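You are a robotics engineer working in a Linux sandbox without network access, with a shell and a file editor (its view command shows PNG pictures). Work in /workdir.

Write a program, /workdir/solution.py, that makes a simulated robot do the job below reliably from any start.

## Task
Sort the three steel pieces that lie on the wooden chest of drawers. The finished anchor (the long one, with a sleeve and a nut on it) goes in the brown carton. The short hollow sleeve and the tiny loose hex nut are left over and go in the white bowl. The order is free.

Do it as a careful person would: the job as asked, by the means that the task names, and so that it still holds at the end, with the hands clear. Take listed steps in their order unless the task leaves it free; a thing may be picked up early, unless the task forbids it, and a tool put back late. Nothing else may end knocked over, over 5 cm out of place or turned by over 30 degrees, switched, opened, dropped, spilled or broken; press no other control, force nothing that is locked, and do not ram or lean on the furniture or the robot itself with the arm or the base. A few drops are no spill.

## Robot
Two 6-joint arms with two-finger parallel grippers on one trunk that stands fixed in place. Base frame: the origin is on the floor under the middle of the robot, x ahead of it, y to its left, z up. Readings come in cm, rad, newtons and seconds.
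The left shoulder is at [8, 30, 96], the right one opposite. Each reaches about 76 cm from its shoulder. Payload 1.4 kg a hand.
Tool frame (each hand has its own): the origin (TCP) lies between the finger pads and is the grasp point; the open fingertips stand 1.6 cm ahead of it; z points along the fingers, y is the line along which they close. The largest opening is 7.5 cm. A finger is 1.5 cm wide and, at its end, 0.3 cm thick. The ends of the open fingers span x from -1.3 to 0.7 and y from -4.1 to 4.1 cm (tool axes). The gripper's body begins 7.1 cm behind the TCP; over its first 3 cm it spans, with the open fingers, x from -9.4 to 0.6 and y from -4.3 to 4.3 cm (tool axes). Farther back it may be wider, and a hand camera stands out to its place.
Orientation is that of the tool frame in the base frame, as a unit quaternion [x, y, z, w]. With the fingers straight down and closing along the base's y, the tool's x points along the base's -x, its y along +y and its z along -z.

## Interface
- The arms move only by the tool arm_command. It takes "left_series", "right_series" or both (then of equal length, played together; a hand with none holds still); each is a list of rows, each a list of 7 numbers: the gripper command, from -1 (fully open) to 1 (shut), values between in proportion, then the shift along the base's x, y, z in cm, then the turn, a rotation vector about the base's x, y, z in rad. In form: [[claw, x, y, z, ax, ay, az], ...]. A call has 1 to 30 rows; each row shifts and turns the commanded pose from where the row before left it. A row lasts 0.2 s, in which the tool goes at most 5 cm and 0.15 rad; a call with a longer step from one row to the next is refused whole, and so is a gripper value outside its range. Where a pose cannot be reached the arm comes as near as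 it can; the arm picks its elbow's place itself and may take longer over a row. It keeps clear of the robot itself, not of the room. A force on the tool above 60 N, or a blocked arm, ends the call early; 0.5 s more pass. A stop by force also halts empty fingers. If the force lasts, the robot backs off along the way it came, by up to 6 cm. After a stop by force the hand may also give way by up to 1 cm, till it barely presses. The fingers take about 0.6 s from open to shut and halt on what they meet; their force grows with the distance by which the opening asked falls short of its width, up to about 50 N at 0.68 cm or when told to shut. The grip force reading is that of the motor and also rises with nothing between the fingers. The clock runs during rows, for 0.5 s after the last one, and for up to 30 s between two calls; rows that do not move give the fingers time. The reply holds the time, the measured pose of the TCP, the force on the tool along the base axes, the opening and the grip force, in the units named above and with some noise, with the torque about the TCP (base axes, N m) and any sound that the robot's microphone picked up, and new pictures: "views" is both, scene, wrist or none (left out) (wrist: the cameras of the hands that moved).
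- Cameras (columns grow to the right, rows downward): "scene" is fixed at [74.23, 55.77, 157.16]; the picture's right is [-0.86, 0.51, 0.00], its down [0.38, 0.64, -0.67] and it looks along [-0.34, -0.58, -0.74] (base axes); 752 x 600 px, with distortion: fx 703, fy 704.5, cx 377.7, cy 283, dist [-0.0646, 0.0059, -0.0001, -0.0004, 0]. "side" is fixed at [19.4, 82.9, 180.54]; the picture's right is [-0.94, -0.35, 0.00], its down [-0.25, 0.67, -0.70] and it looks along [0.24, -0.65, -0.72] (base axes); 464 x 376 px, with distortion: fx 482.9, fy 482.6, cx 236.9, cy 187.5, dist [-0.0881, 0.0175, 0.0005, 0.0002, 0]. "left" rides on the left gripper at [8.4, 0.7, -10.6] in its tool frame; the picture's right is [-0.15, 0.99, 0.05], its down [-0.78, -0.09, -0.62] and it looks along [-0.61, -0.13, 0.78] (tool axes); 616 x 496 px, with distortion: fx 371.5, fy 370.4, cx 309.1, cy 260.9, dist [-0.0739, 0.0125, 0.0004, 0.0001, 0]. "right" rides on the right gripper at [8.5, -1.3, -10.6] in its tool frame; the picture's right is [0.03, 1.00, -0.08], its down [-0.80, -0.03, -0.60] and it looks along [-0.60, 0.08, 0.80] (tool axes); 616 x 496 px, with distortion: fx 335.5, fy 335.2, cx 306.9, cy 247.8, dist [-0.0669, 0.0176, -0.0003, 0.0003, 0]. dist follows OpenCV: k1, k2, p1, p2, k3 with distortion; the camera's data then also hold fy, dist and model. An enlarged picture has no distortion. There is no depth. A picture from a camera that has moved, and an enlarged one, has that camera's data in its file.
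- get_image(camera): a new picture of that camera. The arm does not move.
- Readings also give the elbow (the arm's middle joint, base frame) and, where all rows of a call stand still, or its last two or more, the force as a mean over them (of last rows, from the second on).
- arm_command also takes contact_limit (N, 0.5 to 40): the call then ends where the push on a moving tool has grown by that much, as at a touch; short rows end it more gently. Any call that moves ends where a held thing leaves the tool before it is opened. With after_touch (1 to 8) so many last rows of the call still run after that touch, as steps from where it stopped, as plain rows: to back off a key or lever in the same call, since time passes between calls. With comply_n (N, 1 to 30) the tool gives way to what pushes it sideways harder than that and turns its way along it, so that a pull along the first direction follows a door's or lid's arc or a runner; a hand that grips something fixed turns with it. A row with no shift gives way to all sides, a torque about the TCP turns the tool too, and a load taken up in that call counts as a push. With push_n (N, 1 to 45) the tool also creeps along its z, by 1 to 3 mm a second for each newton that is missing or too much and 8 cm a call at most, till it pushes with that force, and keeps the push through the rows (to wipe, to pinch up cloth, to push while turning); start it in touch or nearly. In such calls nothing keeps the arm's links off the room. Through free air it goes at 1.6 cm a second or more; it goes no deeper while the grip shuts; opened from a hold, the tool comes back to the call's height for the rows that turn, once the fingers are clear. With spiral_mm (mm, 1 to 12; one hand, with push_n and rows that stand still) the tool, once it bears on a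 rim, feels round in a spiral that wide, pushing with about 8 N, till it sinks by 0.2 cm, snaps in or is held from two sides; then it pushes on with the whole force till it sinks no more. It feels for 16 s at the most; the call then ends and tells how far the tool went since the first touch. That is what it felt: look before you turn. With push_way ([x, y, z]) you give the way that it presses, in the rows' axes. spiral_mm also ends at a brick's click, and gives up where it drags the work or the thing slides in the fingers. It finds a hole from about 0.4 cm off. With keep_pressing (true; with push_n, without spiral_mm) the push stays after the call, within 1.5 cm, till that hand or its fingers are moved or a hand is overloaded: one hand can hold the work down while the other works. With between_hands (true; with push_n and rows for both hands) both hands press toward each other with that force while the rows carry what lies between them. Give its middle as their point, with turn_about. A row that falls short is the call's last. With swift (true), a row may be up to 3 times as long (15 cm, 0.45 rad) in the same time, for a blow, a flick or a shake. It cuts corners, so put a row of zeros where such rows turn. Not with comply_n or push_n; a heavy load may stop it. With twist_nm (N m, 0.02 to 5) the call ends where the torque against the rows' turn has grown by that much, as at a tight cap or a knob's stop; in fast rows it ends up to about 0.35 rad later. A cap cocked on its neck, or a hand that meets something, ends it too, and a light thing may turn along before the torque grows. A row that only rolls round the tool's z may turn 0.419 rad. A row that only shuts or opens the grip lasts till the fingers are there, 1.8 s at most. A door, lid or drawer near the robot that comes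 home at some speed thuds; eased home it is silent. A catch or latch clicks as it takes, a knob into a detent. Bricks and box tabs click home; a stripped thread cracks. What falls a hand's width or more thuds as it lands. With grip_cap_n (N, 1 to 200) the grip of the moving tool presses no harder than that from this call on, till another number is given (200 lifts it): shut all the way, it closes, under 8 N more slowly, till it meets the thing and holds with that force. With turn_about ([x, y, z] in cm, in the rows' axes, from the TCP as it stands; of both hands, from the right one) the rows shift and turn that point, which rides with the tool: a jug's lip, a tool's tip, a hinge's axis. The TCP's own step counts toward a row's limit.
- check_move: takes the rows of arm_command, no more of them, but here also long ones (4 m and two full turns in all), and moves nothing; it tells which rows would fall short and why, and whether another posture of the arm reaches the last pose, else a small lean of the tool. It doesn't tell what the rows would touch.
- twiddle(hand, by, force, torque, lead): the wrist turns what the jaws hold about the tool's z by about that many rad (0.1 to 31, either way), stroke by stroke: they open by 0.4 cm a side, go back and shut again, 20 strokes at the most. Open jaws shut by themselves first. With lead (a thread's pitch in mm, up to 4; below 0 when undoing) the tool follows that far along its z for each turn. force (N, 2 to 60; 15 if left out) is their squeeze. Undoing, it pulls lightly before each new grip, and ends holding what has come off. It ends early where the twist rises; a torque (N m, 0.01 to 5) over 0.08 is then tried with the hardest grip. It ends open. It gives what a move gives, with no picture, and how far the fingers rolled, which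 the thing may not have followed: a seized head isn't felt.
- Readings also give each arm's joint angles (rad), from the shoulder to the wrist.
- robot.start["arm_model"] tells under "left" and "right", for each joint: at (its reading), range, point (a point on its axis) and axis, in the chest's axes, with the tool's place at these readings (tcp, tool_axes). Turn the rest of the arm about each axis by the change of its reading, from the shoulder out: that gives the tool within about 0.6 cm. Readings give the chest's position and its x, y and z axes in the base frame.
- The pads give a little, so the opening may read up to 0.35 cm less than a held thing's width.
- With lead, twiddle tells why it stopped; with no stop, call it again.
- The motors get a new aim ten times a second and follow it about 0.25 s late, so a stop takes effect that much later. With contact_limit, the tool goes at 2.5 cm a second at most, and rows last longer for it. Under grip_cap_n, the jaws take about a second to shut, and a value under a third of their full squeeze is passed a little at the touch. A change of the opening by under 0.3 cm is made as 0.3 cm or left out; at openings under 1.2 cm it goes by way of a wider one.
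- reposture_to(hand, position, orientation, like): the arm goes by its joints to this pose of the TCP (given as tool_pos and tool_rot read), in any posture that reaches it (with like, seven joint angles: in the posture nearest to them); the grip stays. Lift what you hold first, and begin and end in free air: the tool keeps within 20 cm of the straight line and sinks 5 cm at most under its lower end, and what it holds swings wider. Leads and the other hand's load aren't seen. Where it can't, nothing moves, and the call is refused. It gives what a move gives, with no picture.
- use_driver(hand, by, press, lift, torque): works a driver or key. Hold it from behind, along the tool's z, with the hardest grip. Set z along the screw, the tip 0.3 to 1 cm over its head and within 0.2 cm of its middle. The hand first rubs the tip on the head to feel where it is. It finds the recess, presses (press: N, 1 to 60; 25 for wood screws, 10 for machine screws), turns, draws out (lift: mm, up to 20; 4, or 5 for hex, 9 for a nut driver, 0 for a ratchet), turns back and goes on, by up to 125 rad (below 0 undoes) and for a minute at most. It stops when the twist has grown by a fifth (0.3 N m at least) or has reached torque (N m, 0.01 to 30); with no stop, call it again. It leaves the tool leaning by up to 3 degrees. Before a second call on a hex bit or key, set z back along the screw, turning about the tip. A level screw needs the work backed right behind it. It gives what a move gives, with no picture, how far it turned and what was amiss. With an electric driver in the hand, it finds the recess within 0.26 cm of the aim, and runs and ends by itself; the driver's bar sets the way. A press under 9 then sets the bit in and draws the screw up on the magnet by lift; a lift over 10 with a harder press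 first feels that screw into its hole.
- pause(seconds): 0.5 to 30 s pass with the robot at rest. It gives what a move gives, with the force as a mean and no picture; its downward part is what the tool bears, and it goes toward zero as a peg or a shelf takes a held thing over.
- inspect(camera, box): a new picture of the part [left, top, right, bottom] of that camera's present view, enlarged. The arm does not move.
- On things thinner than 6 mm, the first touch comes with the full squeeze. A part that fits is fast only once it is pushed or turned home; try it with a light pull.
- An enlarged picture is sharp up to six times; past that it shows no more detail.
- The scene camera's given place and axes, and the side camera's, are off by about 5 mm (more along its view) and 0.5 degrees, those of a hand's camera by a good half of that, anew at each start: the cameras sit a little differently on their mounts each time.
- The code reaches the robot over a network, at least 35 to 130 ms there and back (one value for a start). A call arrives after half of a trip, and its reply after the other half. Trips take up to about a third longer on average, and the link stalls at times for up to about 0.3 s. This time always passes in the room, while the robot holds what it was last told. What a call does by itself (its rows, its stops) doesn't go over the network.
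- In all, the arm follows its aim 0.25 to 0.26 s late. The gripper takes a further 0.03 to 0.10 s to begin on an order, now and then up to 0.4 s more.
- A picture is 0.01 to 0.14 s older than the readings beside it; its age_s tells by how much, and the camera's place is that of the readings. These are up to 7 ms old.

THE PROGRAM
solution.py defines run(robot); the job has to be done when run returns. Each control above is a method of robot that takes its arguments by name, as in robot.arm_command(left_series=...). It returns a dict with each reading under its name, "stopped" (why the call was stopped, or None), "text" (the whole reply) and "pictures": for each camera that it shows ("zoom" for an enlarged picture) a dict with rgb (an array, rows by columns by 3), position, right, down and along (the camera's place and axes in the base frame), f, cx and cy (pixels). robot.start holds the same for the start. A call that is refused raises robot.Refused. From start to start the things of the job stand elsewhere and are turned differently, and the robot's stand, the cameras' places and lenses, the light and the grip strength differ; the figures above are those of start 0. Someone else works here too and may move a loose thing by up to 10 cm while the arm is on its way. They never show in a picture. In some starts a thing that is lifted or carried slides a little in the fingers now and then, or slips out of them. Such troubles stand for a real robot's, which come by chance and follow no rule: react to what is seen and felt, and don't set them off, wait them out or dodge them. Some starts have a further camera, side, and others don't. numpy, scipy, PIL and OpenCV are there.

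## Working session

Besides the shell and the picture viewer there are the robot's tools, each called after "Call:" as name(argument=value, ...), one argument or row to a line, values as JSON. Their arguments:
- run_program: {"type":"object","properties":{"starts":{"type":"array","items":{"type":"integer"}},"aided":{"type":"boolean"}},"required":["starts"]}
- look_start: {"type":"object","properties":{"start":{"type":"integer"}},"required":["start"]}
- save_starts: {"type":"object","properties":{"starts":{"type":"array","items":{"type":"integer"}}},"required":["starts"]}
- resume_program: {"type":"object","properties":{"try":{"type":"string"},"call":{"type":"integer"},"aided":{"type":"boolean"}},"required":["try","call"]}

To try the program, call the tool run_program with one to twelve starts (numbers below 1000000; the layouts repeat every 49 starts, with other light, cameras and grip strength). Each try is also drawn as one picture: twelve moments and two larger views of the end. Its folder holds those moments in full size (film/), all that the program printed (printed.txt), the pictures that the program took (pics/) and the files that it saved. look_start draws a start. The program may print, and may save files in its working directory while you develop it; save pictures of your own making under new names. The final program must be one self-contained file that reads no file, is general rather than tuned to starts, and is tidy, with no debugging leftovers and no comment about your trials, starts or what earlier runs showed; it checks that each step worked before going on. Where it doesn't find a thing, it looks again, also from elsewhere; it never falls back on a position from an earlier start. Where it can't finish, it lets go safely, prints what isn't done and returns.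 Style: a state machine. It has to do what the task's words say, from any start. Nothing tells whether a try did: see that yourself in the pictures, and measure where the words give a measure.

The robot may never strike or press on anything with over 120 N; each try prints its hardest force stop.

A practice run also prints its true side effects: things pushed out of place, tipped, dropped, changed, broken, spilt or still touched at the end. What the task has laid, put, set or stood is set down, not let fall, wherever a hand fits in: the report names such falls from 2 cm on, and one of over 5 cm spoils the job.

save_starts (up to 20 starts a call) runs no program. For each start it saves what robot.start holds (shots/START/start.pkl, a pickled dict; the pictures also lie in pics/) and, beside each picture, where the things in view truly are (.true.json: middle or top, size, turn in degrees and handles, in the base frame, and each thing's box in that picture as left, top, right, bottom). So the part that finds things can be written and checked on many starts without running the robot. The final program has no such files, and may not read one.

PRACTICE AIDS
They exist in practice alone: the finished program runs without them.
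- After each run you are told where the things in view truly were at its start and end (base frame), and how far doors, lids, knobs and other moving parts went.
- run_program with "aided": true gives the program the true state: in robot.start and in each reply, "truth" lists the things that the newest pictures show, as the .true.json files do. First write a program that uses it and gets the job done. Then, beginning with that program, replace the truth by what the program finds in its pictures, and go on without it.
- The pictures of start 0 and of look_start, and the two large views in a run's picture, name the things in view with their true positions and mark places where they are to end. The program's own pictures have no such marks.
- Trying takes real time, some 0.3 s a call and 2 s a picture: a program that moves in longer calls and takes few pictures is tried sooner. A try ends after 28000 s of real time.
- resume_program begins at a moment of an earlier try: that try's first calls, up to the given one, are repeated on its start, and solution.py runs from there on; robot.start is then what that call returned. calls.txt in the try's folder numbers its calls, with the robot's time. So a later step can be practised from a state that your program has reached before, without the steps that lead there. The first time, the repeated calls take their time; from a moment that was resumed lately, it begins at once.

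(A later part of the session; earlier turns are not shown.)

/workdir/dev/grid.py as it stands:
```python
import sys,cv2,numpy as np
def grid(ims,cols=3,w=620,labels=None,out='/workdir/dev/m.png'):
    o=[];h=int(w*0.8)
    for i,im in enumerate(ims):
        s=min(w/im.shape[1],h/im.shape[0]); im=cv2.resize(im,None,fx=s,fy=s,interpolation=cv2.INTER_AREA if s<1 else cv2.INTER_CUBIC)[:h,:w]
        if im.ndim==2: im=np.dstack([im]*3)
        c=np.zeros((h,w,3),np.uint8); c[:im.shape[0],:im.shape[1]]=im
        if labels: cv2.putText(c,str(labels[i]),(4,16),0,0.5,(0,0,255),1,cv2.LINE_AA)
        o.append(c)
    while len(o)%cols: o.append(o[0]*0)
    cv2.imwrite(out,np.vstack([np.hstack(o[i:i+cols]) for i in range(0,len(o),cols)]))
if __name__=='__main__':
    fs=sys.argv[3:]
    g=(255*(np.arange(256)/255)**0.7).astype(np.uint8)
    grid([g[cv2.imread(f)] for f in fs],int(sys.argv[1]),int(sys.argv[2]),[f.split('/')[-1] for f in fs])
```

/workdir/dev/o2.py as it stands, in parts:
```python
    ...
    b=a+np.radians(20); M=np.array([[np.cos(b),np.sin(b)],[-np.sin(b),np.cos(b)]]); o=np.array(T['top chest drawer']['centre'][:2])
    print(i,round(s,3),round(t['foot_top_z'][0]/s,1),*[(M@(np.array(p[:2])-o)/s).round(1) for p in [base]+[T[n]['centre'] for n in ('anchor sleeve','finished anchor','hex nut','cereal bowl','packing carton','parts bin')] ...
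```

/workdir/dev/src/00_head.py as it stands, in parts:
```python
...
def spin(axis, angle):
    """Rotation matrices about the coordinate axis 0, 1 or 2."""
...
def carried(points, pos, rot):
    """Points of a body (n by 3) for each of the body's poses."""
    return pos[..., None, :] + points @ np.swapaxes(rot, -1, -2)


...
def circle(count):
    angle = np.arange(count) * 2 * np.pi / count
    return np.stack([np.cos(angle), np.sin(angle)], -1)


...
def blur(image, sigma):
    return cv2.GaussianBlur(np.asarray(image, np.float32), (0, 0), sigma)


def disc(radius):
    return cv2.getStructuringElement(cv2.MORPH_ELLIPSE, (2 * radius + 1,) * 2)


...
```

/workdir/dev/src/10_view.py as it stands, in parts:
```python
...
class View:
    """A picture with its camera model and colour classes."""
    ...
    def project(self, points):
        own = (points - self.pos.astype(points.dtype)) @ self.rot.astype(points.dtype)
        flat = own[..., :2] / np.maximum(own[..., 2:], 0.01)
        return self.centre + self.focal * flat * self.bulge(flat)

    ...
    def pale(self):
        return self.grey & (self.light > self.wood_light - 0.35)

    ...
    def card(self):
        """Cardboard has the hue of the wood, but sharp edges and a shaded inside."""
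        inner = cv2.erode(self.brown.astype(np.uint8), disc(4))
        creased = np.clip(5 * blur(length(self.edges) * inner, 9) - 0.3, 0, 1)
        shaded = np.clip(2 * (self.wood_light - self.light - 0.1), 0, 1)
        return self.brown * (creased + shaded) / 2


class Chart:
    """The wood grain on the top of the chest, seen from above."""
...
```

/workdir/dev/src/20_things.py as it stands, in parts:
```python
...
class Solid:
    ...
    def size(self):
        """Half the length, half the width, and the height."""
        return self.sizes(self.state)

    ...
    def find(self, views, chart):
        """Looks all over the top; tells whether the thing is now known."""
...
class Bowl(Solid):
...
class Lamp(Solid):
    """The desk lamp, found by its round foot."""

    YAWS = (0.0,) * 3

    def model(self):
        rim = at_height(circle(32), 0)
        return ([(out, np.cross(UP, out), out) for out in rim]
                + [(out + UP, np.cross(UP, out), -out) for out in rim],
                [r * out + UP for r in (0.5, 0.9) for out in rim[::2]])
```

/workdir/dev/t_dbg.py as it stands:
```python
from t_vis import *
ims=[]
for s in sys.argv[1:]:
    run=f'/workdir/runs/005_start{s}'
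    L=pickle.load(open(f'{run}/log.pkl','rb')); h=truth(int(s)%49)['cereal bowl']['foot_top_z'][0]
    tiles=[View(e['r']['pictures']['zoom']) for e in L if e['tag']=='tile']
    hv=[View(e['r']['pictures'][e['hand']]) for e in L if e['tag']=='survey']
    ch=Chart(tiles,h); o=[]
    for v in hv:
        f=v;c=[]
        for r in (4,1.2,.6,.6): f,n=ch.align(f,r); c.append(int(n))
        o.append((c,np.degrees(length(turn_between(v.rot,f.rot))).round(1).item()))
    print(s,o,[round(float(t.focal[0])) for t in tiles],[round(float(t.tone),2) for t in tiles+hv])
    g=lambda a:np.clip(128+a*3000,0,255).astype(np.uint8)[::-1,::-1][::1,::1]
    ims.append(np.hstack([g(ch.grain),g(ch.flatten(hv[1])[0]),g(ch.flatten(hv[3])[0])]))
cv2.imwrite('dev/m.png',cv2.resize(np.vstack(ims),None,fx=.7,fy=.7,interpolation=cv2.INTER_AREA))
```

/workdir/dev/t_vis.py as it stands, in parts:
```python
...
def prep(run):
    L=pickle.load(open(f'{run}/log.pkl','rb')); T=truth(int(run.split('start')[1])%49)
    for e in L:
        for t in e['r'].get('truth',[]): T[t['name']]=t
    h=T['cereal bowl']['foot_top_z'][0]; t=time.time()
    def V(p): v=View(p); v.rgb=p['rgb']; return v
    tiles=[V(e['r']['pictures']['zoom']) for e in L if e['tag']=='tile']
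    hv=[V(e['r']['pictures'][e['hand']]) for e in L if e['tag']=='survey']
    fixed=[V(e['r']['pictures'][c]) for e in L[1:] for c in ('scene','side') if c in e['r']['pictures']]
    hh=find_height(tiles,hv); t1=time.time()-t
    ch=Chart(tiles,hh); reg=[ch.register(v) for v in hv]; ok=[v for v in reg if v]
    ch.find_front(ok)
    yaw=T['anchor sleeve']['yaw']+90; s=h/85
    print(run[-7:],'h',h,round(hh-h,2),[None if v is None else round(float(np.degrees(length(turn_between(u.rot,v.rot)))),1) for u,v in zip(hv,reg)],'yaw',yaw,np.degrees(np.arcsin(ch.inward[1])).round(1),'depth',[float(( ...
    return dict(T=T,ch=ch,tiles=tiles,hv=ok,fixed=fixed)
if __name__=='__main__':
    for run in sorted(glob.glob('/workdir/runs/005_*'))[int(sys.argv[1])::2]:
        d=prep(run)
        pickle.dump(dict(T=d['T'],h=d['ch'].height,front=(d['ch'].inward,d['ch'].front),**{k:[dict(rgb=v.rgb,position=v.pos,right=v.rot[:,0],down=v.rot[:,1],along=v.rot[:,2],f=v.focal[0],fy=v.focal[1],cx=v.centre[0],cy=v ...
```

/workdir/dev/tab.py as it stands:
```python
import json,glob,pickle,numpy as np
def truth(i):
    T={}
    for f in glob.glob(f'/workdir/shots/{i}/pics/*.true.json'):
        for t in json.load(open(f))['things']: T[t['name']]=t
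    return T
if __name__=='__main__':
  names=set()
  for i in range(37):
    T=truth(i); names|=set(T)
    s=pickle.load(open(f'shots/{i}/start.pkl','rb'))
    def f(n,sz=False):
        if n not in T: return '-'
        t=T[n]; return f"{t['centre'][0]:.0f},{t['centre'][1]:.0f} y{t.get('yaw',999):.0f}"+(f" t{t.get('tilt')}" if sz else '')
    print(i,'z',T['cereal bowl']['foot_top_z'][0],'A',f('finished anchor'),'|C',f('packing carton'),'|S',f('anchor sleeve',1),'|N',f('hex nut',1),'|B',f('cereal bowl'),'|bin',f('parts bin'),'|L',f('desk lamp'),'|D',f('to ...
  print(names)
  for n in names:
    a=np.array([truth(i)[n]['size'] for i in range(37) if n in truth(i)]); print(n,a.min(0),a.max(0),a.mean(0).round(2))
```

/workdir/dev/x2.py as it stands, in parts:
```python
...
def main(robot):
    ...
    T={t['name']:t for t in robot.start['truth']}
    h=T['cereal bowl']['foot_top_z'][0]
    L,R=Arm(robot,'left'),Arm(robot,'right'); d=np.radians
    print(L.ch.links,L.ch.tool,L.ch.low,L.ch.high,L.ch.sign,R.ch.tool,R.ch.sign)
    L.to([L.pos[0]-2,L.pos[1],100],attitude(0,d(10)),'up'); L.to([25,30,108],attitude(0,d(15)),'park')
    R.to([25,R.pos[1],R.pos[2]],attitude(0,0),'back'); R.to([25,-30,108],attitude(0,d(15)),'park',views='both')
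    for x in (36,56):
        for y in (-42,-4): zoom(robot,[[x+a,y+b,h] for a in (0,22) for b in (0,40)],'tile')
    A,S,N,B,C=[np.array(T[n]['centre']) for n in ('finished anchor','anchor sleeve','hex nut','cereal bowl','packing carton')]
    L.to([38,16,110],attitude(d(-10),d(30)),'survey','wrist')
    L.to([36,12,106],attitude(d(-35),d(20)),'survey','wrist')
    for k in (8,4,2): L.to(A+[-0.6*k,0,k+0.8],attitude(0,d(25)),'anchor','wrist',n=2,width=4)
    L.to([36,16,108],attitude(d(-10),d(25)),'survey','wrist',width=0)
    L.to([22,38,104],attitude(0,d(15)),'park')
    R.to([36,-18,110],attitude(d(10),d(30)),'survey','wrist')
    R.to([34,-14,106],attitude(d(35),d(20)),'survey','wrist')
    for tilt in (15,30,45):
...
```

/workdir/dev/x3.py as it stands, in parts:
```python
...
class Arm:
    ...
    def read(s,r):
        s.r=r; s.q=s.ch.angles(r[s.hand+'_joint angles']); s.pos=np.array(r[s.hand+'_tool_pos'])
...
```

View /workdir/dev/m.png

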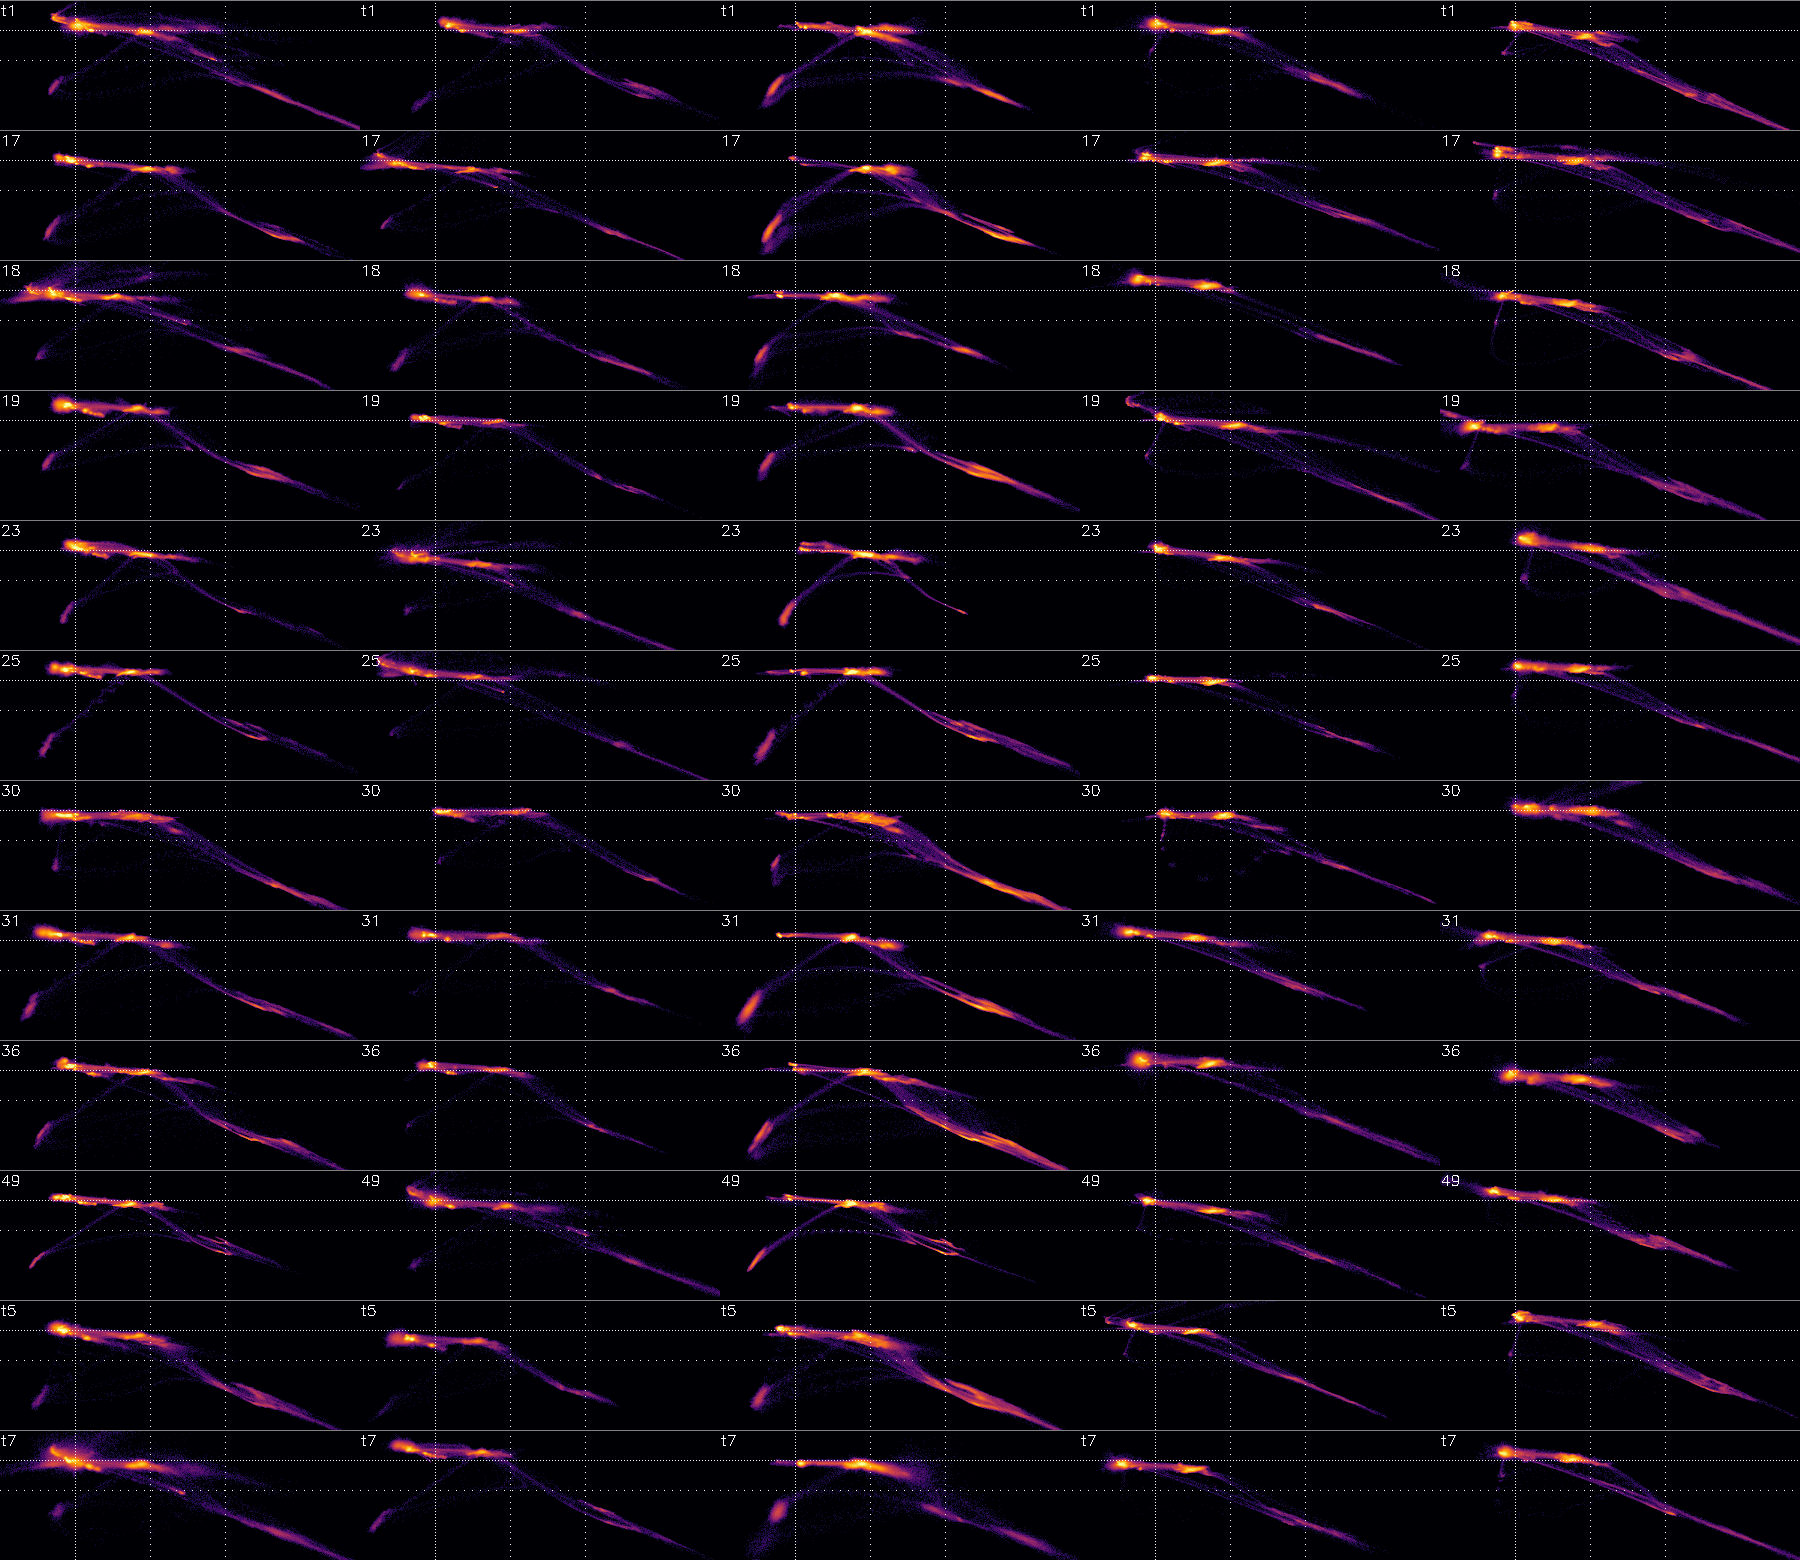

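```bash
cd /workdir; cat > dev/sub.py <<'E'
def sub(f,a,b):
    f=f if '/' in f else '/workdir/dev/src/'+f
    s=open(f).read()
    if '…' in a:
        p,q=a.split('…'); assert s.count(p)==1,(s.count(p),p); i=s.index(p); j=s.index(q,i+len(p)) if q else len(s)
        s=s[:i]+b+s[j:]
    else:
        assert s.count(a)==1,(s.count(a),a); s=s.replace(a,b)
    open(f,'w').write(s)
E
cd dev; python3 - <<'E'
from sub import sub
sub('10_view.py','        self.log = np.log(blur(picture["rgb"], 0.7) + 4)…    def moved','''        self.log = np.log(blur(picture["rgb"], 0.7) + 2)
        self.light = self.log.mean(-1)
        red, green, blue = cv2.split(blur(self.log, 0.8))
        warmth, tint = red - blue, green - (red + blue) / 2
        # Colours count from that of the wood, the commonest warm one, to undo any colour cast.
        counts, tones = np.histogram(warmth, 20, (0.16, 0.76))
        tone = tones[1 + np.argmax(counts[1:] * (counts[1:] > counts[:-1]))] + 0.015
        typical = abs(warmth - tone) <= abs(warmth - tone).min() + 0.04
        self.warmth, tint = warmth - np.float32(tone), tint - np.median(tint[typical])
        self.light -= np.median(self.light[typical])
        self.yellow = (self.warmth > 0.25) & (tint > 0.15)
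        self.brown = (self.warmth > -0.2) & (tint < 0.12)
        self.grey = (self.warmth < -0.2) & (tint < 0.12)
        self.wood = cv2.erode((self.brown & (self.warmth < 0.25)).astype(np.uint8), disc(2))

''')
sub('10_view.py','self.light > self.wood_light - 0.35','self.light > -0.35')
sub('10_view.py','2 * (self.wood_light - self.light - 0.1)','-2 * self.light - 0.2')
E
cd ..; export OMP_NUM_THREADS=1 OPENBLAS_NUM_THREADS=1; python3 dev/t_vis.py 0 & python3 dev/t_vis.py 1; wait
cat > dev/t_fit.py <<'E'
from t_vis import *
def load(run):
    d=pickle.load(open(run+'/prep.pkl','rb'))
    for k in ('tiles','hv','fixed'):
        o=[]
        for p in d[k]: v=View(p); v.rgb=p['rgb']; o.append(v)
        d[k]=o
    d['ch']=Chart(d['tiles'],d['h']); d['ch'].inward,d['ch'].front=d['front']
    return d
def draw(v,things):
    im=v.rgb[:,:,::-1].copy()
    for t in things:
        if t.state is None: continue
        P=carried(t.lines[:,0],t.pos,spin(2,t.state[2])*t.size)
        for u in v.project(P): cv2.circle(im,tuple(np.clip(u,-99,9999).round().astype(int).tolist()),1,(0,0,255),-1)
    return im
if __name__=='__main__':
  for run in sorted(glob.glob('/workdir/runs/005_*'))[int(sys.argv[1])::2]:
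    d=load(run); T=d['T']; views=d['fixed']+d['hv']; o=[run[-7:]]
    things=[Box('packing carton','card',[5.82,4.37,5.33]),Bowl('cereal bowl','pale',[7.45,7.45,6.9]),Bin('parts bin','yellow',[11.85,7.45,12.55]),Lamp('desk lamp','pale',[8.4,8.4,1.6])]
    for t in things:
        t0=time.time(); t.find(views,d['ch'])
        if t.name=='desk lamp':
            S=T['anchor sleeve']; s=S['foot_top_z'][0]/85; c=np.array(S['centre'])+s*spin(2,np.radians(S['yaw']+90))@[27.8,-14.3,0]; sz=np.array([16.8*s,16.8*s,1.6]); yaw=0
        else: c=T[t.name]['centre']; sz=np.array(T[t.name]['size']); yaw=T[t.name]['yaw']
        if t.name=='parts bin': sz=sz[[1,0,2]]; yaw+=90
        if t.state is None: o+=['|',t.name,'NONE',t.score]; continue
        o+=['|',round(float(t.score),1),(t.state[:2]-c[:2]).round(1)]+([round((np.degrees(t.state[2])-yaw+90)%180-90),(t.size*[2,2,1]-sz).round(1)] if isinstance(t,Box) else [round(t.size[0]*2-sz[0],1)])+[f'{time.time()-t0:.1f}s']
    print(*o)
    grid([draw(v,things) for v in views],3,616,out=run+'/fit.png')
E
python3 dev/t_fit.py 0 & python3 dev/t_fit.py 1; wait
```

```text
_start1 h 91.8 -0.46 [2.6, 2.6, None, 4.6] yaw -4.0 -2.9 depth [7.9, 6.4] 1.4 4.9
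start18 h 93.3 -0.17 [4.3, 3.9, 1.9, 1.6] yaw 1.0 1.3 depth [8.7, 7.0] 1.6 5.0
start23 h 81.5 1.53 [3.9, 4.2, 1.9, 2.2] yaw 2.0 2.2 depth [8.2, 6.2] 1.1 3.9
start30 h 91.5 0.44 [1.3, 1.8, 0.6, 0.9] yaw -3.0 -2.0 depth [8.3, 7.2] 1.3 3.0
start36 h 92.1 0.48 [2.8, 2.7, 3.0, 3.1] yaw -5.0 -4.4 depth [10.1, 8.6] 1.4 4.1
_start5 h 84.0 0.34 [2.4, 2.3, 1.8, 1.9] yaw -3.0 -3.5 depth [10.9, 8.7] 1.3 4.0
start17 h 88.5 -1.52 [1.5, 1.9, 5.3, 5.2] yaw -6.0 -5.2 depth [9.0, 7.3] 1.5 5.4
start19 h 78.9 0.77 [6.2, 5.8, 5.3, 5.5] yaw -7.0 -5.9 depth [7.3, 5.9] 1.2 4.4
start25 h 91.7 0.85 [2.6, 2.4, None, None] yaw -2.0 -2.1 depth [9.6, 7.6] 1.4 5.6
start31 h 89.8 -0.36 [2.9, 2.6, 1.3, 0.9] yaw 3.0 2.4 depth [8.7, 6.6] 1.3 5.2
start49 h 83.2 -0.16 [3.5, 3.3, 2.2, 2.1] yaw 6.0 6.4 depth [8.5, 6.5] 1.2 4.5
_start7 h 92.4 0.15 [None, None, 3.2, 3.1] yaw 4.0 2.4 depth [11.1, 8.3] 1.6 5.7
_start1 | 2.0 [0.8 0.8] 0 [0.2 0.1 0.1] 0.6s | 2.3 [0.3 0.5] -0.3 0.3s | 2.2 [1.1 0.3] 1 [-0.8 -1.3  0.4] 0.5s | 1.4 [-20.2  26.7] -0.3 0.4s
start18 | 2.3 [0.7 1.2] 1 [-0. -0. -0.] 0.7s | 2.0 [-0.2  0.7] -0.3 0.3s | 1.6 [0.6 1.6] -1 [ 0.2  0.2 -0.1] 0.5s | 1.2 [-1.6  0.6] -4.3 0.5s
start23 | 2.6 [-0.1  0.4] -2 [-0.5 -0.4 -0.2] 0.6s | 3.0 [-0.   0.9] -0.0 0.3s | 1.6 [-0.7  0.4] 1 [ 1.5  0.9 -2.5] 0.5s | 2.1 [-0.3  1.2] -1.0 0.4s
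start30 | 1.2 [ 0.4 -1.4] -3 [-0.4 -0.3 -0.2] 0.6s | 3.5 [ 0.2 -1.1] -0.3 0.3s | 2.4 [ 0.9 -1.3] -1 [-0.3 -0.1 -0.4] 0.5s | 2.1 [-0.1 -1.6] -0.2 0.4s
start36 | 1.4 [-1.1 -1.3] 0 [-0.4 -0.3 -0.2] 0.7s | 2.6 [-1.4 -1. ] -0.8 0.3s | 1.9 [-0.4 -0.5] -1 [ 0.7  0.6 -0.4] 0.5s | 2.0 [-1.6 -0.6] -0.4 0.4s
_start5 | 1.7 [-1.2 -0. ] 0 [-0.2 -0.2 -0.1] 0.7s | 2.9 [-1.1  0.3] 0.4 0.3s | 2.8 [-0.7  0.1] -1 [-0.5 -0.2 -0.1] 0.5s | 2.3 [-1.5 -0.3] -1.3 0.4s
start17 | 2.5 [ 0.5 -2.1] -1 [0.3 0.2 0.1] 0.7s | 2.8 [ 0.6 -2.8] 0.3 0.3s | 2.1 [ 0.6 -1.4] -1 [-0.2  0.6  0.4] 0.5s | 2.0 [ 1.1 -4. ] 0.3 0.5s
start19 | 2.3 [0.6 0.8] -1 [-0.4 -0.2 -0.2] 0.7s | 3.7 [0.5 1.2] -0.7 0.3s | 2.8 [ 0.8 -0.3] -1 [-1.  -1.1 -0.2] 0.5s | 2.0 [1.  0.6] -1.0 0.4s
start25 | 1.3 [-0.6  0.7] 1 [-0.  0. -0.] 0.4s | 1.7 [-0.8  0.9] -0.4 0.2s | 1.5 [-0.3 -0. ] -1 [-0.3 -1.1 -0.1] 0.3s | 1.1 [-9.1 34.7] -2.1 0.3s
start31 | 2.3 [-0.3  0.3] 0 [-0.1 -0.  -0.1] 0.7s | 2.0 [-0.3  0.6] -0.5 0.3s | 1.8 [ 0.5 -0.1] 3 [-2.1 -0.8  0.2] 0.5s | 1.3 [ 0.9 -0.2] -2.5 0.4s
start49 | 2.6 [ 0.4 -0.3] 1 [-0.3 -0.3 -0.2] 0.7s | 2.9 [ 0.6 -0. ] 0.0 0.3s | 1.7 [1.2 0.4] -1 [-0.2  0.3 -0.2] 0.7s | 1.6 [ 1.1 -0.5] -0.6 0.5s
_start7 | 1.0 [-1.5 -1.2] 0 [-0.1 -0.1 -0. ] 1.0s | 1.6 [-0.9 -0.6] -0.3 0.3s | 1.0 [-1.2 -1.1] 0 [-0.5 -0.1 -0.6] 0.4s | 1.1 [-1.8 -0.5] -1.4 0.4s
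```

```bash
cd /workdir; python3 dev/t_dbg.py 1 25 7; python3 - <<'E'
import cv2,numpy as np
a=cv2.imread('dev/m.png'); b=cv2.imread('runs/005_start7/fit.png')[:492]; 
c=np.hstack([cv2.imread(f) for f in sorted(__import__('glob').glob('runs/005_start25/pics/01*_left.png'))+sorted(__import__('glob').glob('runs/005_start7/pics/01*_right.png'))[1:]])
cv2.imwrite('dev/m.png',cv2.resize(np.vstack([a[:,:1848],b,c]),None,fx=.8,fy=.8,interpolation=cv2.INTER_AREA))
E
```

```text
Traceback (most recent call last):
  File "/workdir/dev/t_dbg.py", line 13, in <module>
    print(s,o,[round(float(t.focal[0])) for t in tiles],[round(float(t.tone),2) for t in tiles+hv])
                                                                     ^^^^^^
AttributeError: 'View' object has no attribute 'tone'
Traceback (most recent call last):
  File "<stdin>", line 4, in <module>
ValueError: all the input array dimensions except for the concatenation axis must match exactly, but along dimension 1, the array at index 0 has size 1800 and the array at index 1 has size 1848
```

View /workdir/dev/m.png

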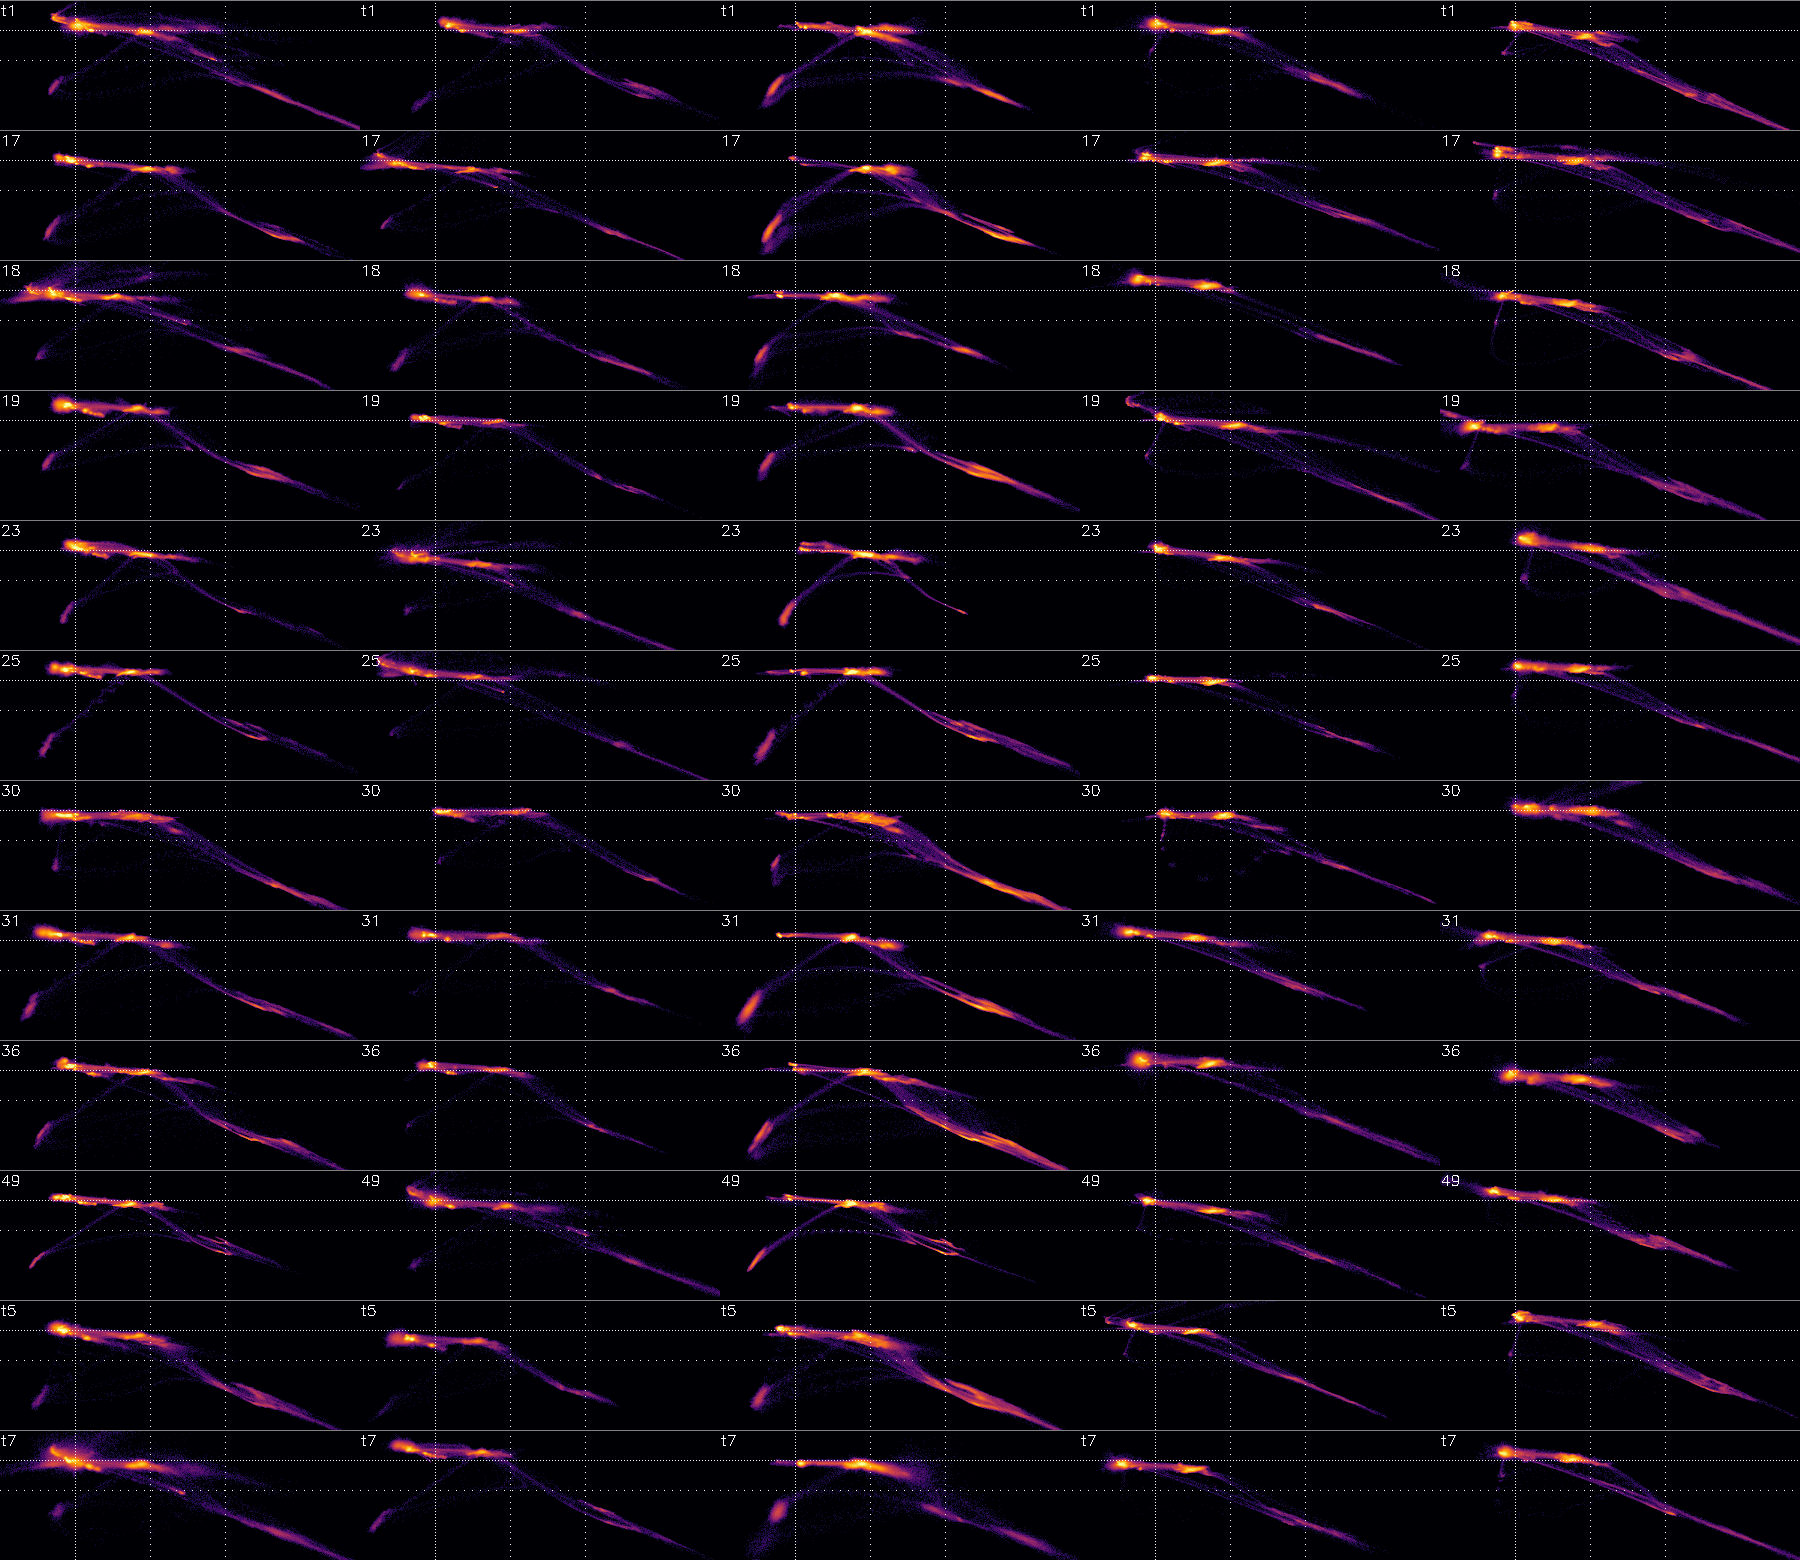

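```bash
cd /workdir; sed -i 's/,\[round(float(t.tone),2) for t in tiles+hv\]//; s/hv\[3\]/hv[2]/' dev/t_dbg.py; python3 dev/t_dbg.py 1 25 7 && python3 - <<'E'
import cv2,numpy as np
a=cv2.imread('dev/m.png'); b=cv2.imread('runs/005_start7/fit.png')[:492]; 
c=np.hstack([cv2.imread(f) for f in sorted(__import__('glob').glob('runs/005_start25/pics/01*_left.png'))+sorted(__import__('glob').glob('runs/005_start7/pics/01*_right.png'))[1:]])
cv2.imwrite('dev/m.png',cv2.resize(np.vstack([a[:,:1848],b,c]),None,fx=.75,fy=.75,interpolation=cv2.INTER_AREA)); print('ok')
E
```

```text
1 [([132, 151, 153, 153], 2.7), ([216, 244, 247, 247], 2.7), ([20, 75, 198, 201], 5.0), ([95, 101, 106, 104], 4.7)] [1805, 2072, 1884, 2008]
25 [([120, 187, 195, 195], 2.6), ([215, 301, 302, 303], 2.3), ([6, 14, 9, 0], 1.3), ([3, 0, 0, 0], 4.2)] [1871, 1481, 1719, 1721]
7 [([4, 14, 0, 0], 26.8), ([12, 17, 16, 17], 6.1), ([126, 134, 140, 140], 3.2), ([159, 174, 180, 177], 3.1)] [1568, 1721, 1474, 1902]
ok
```

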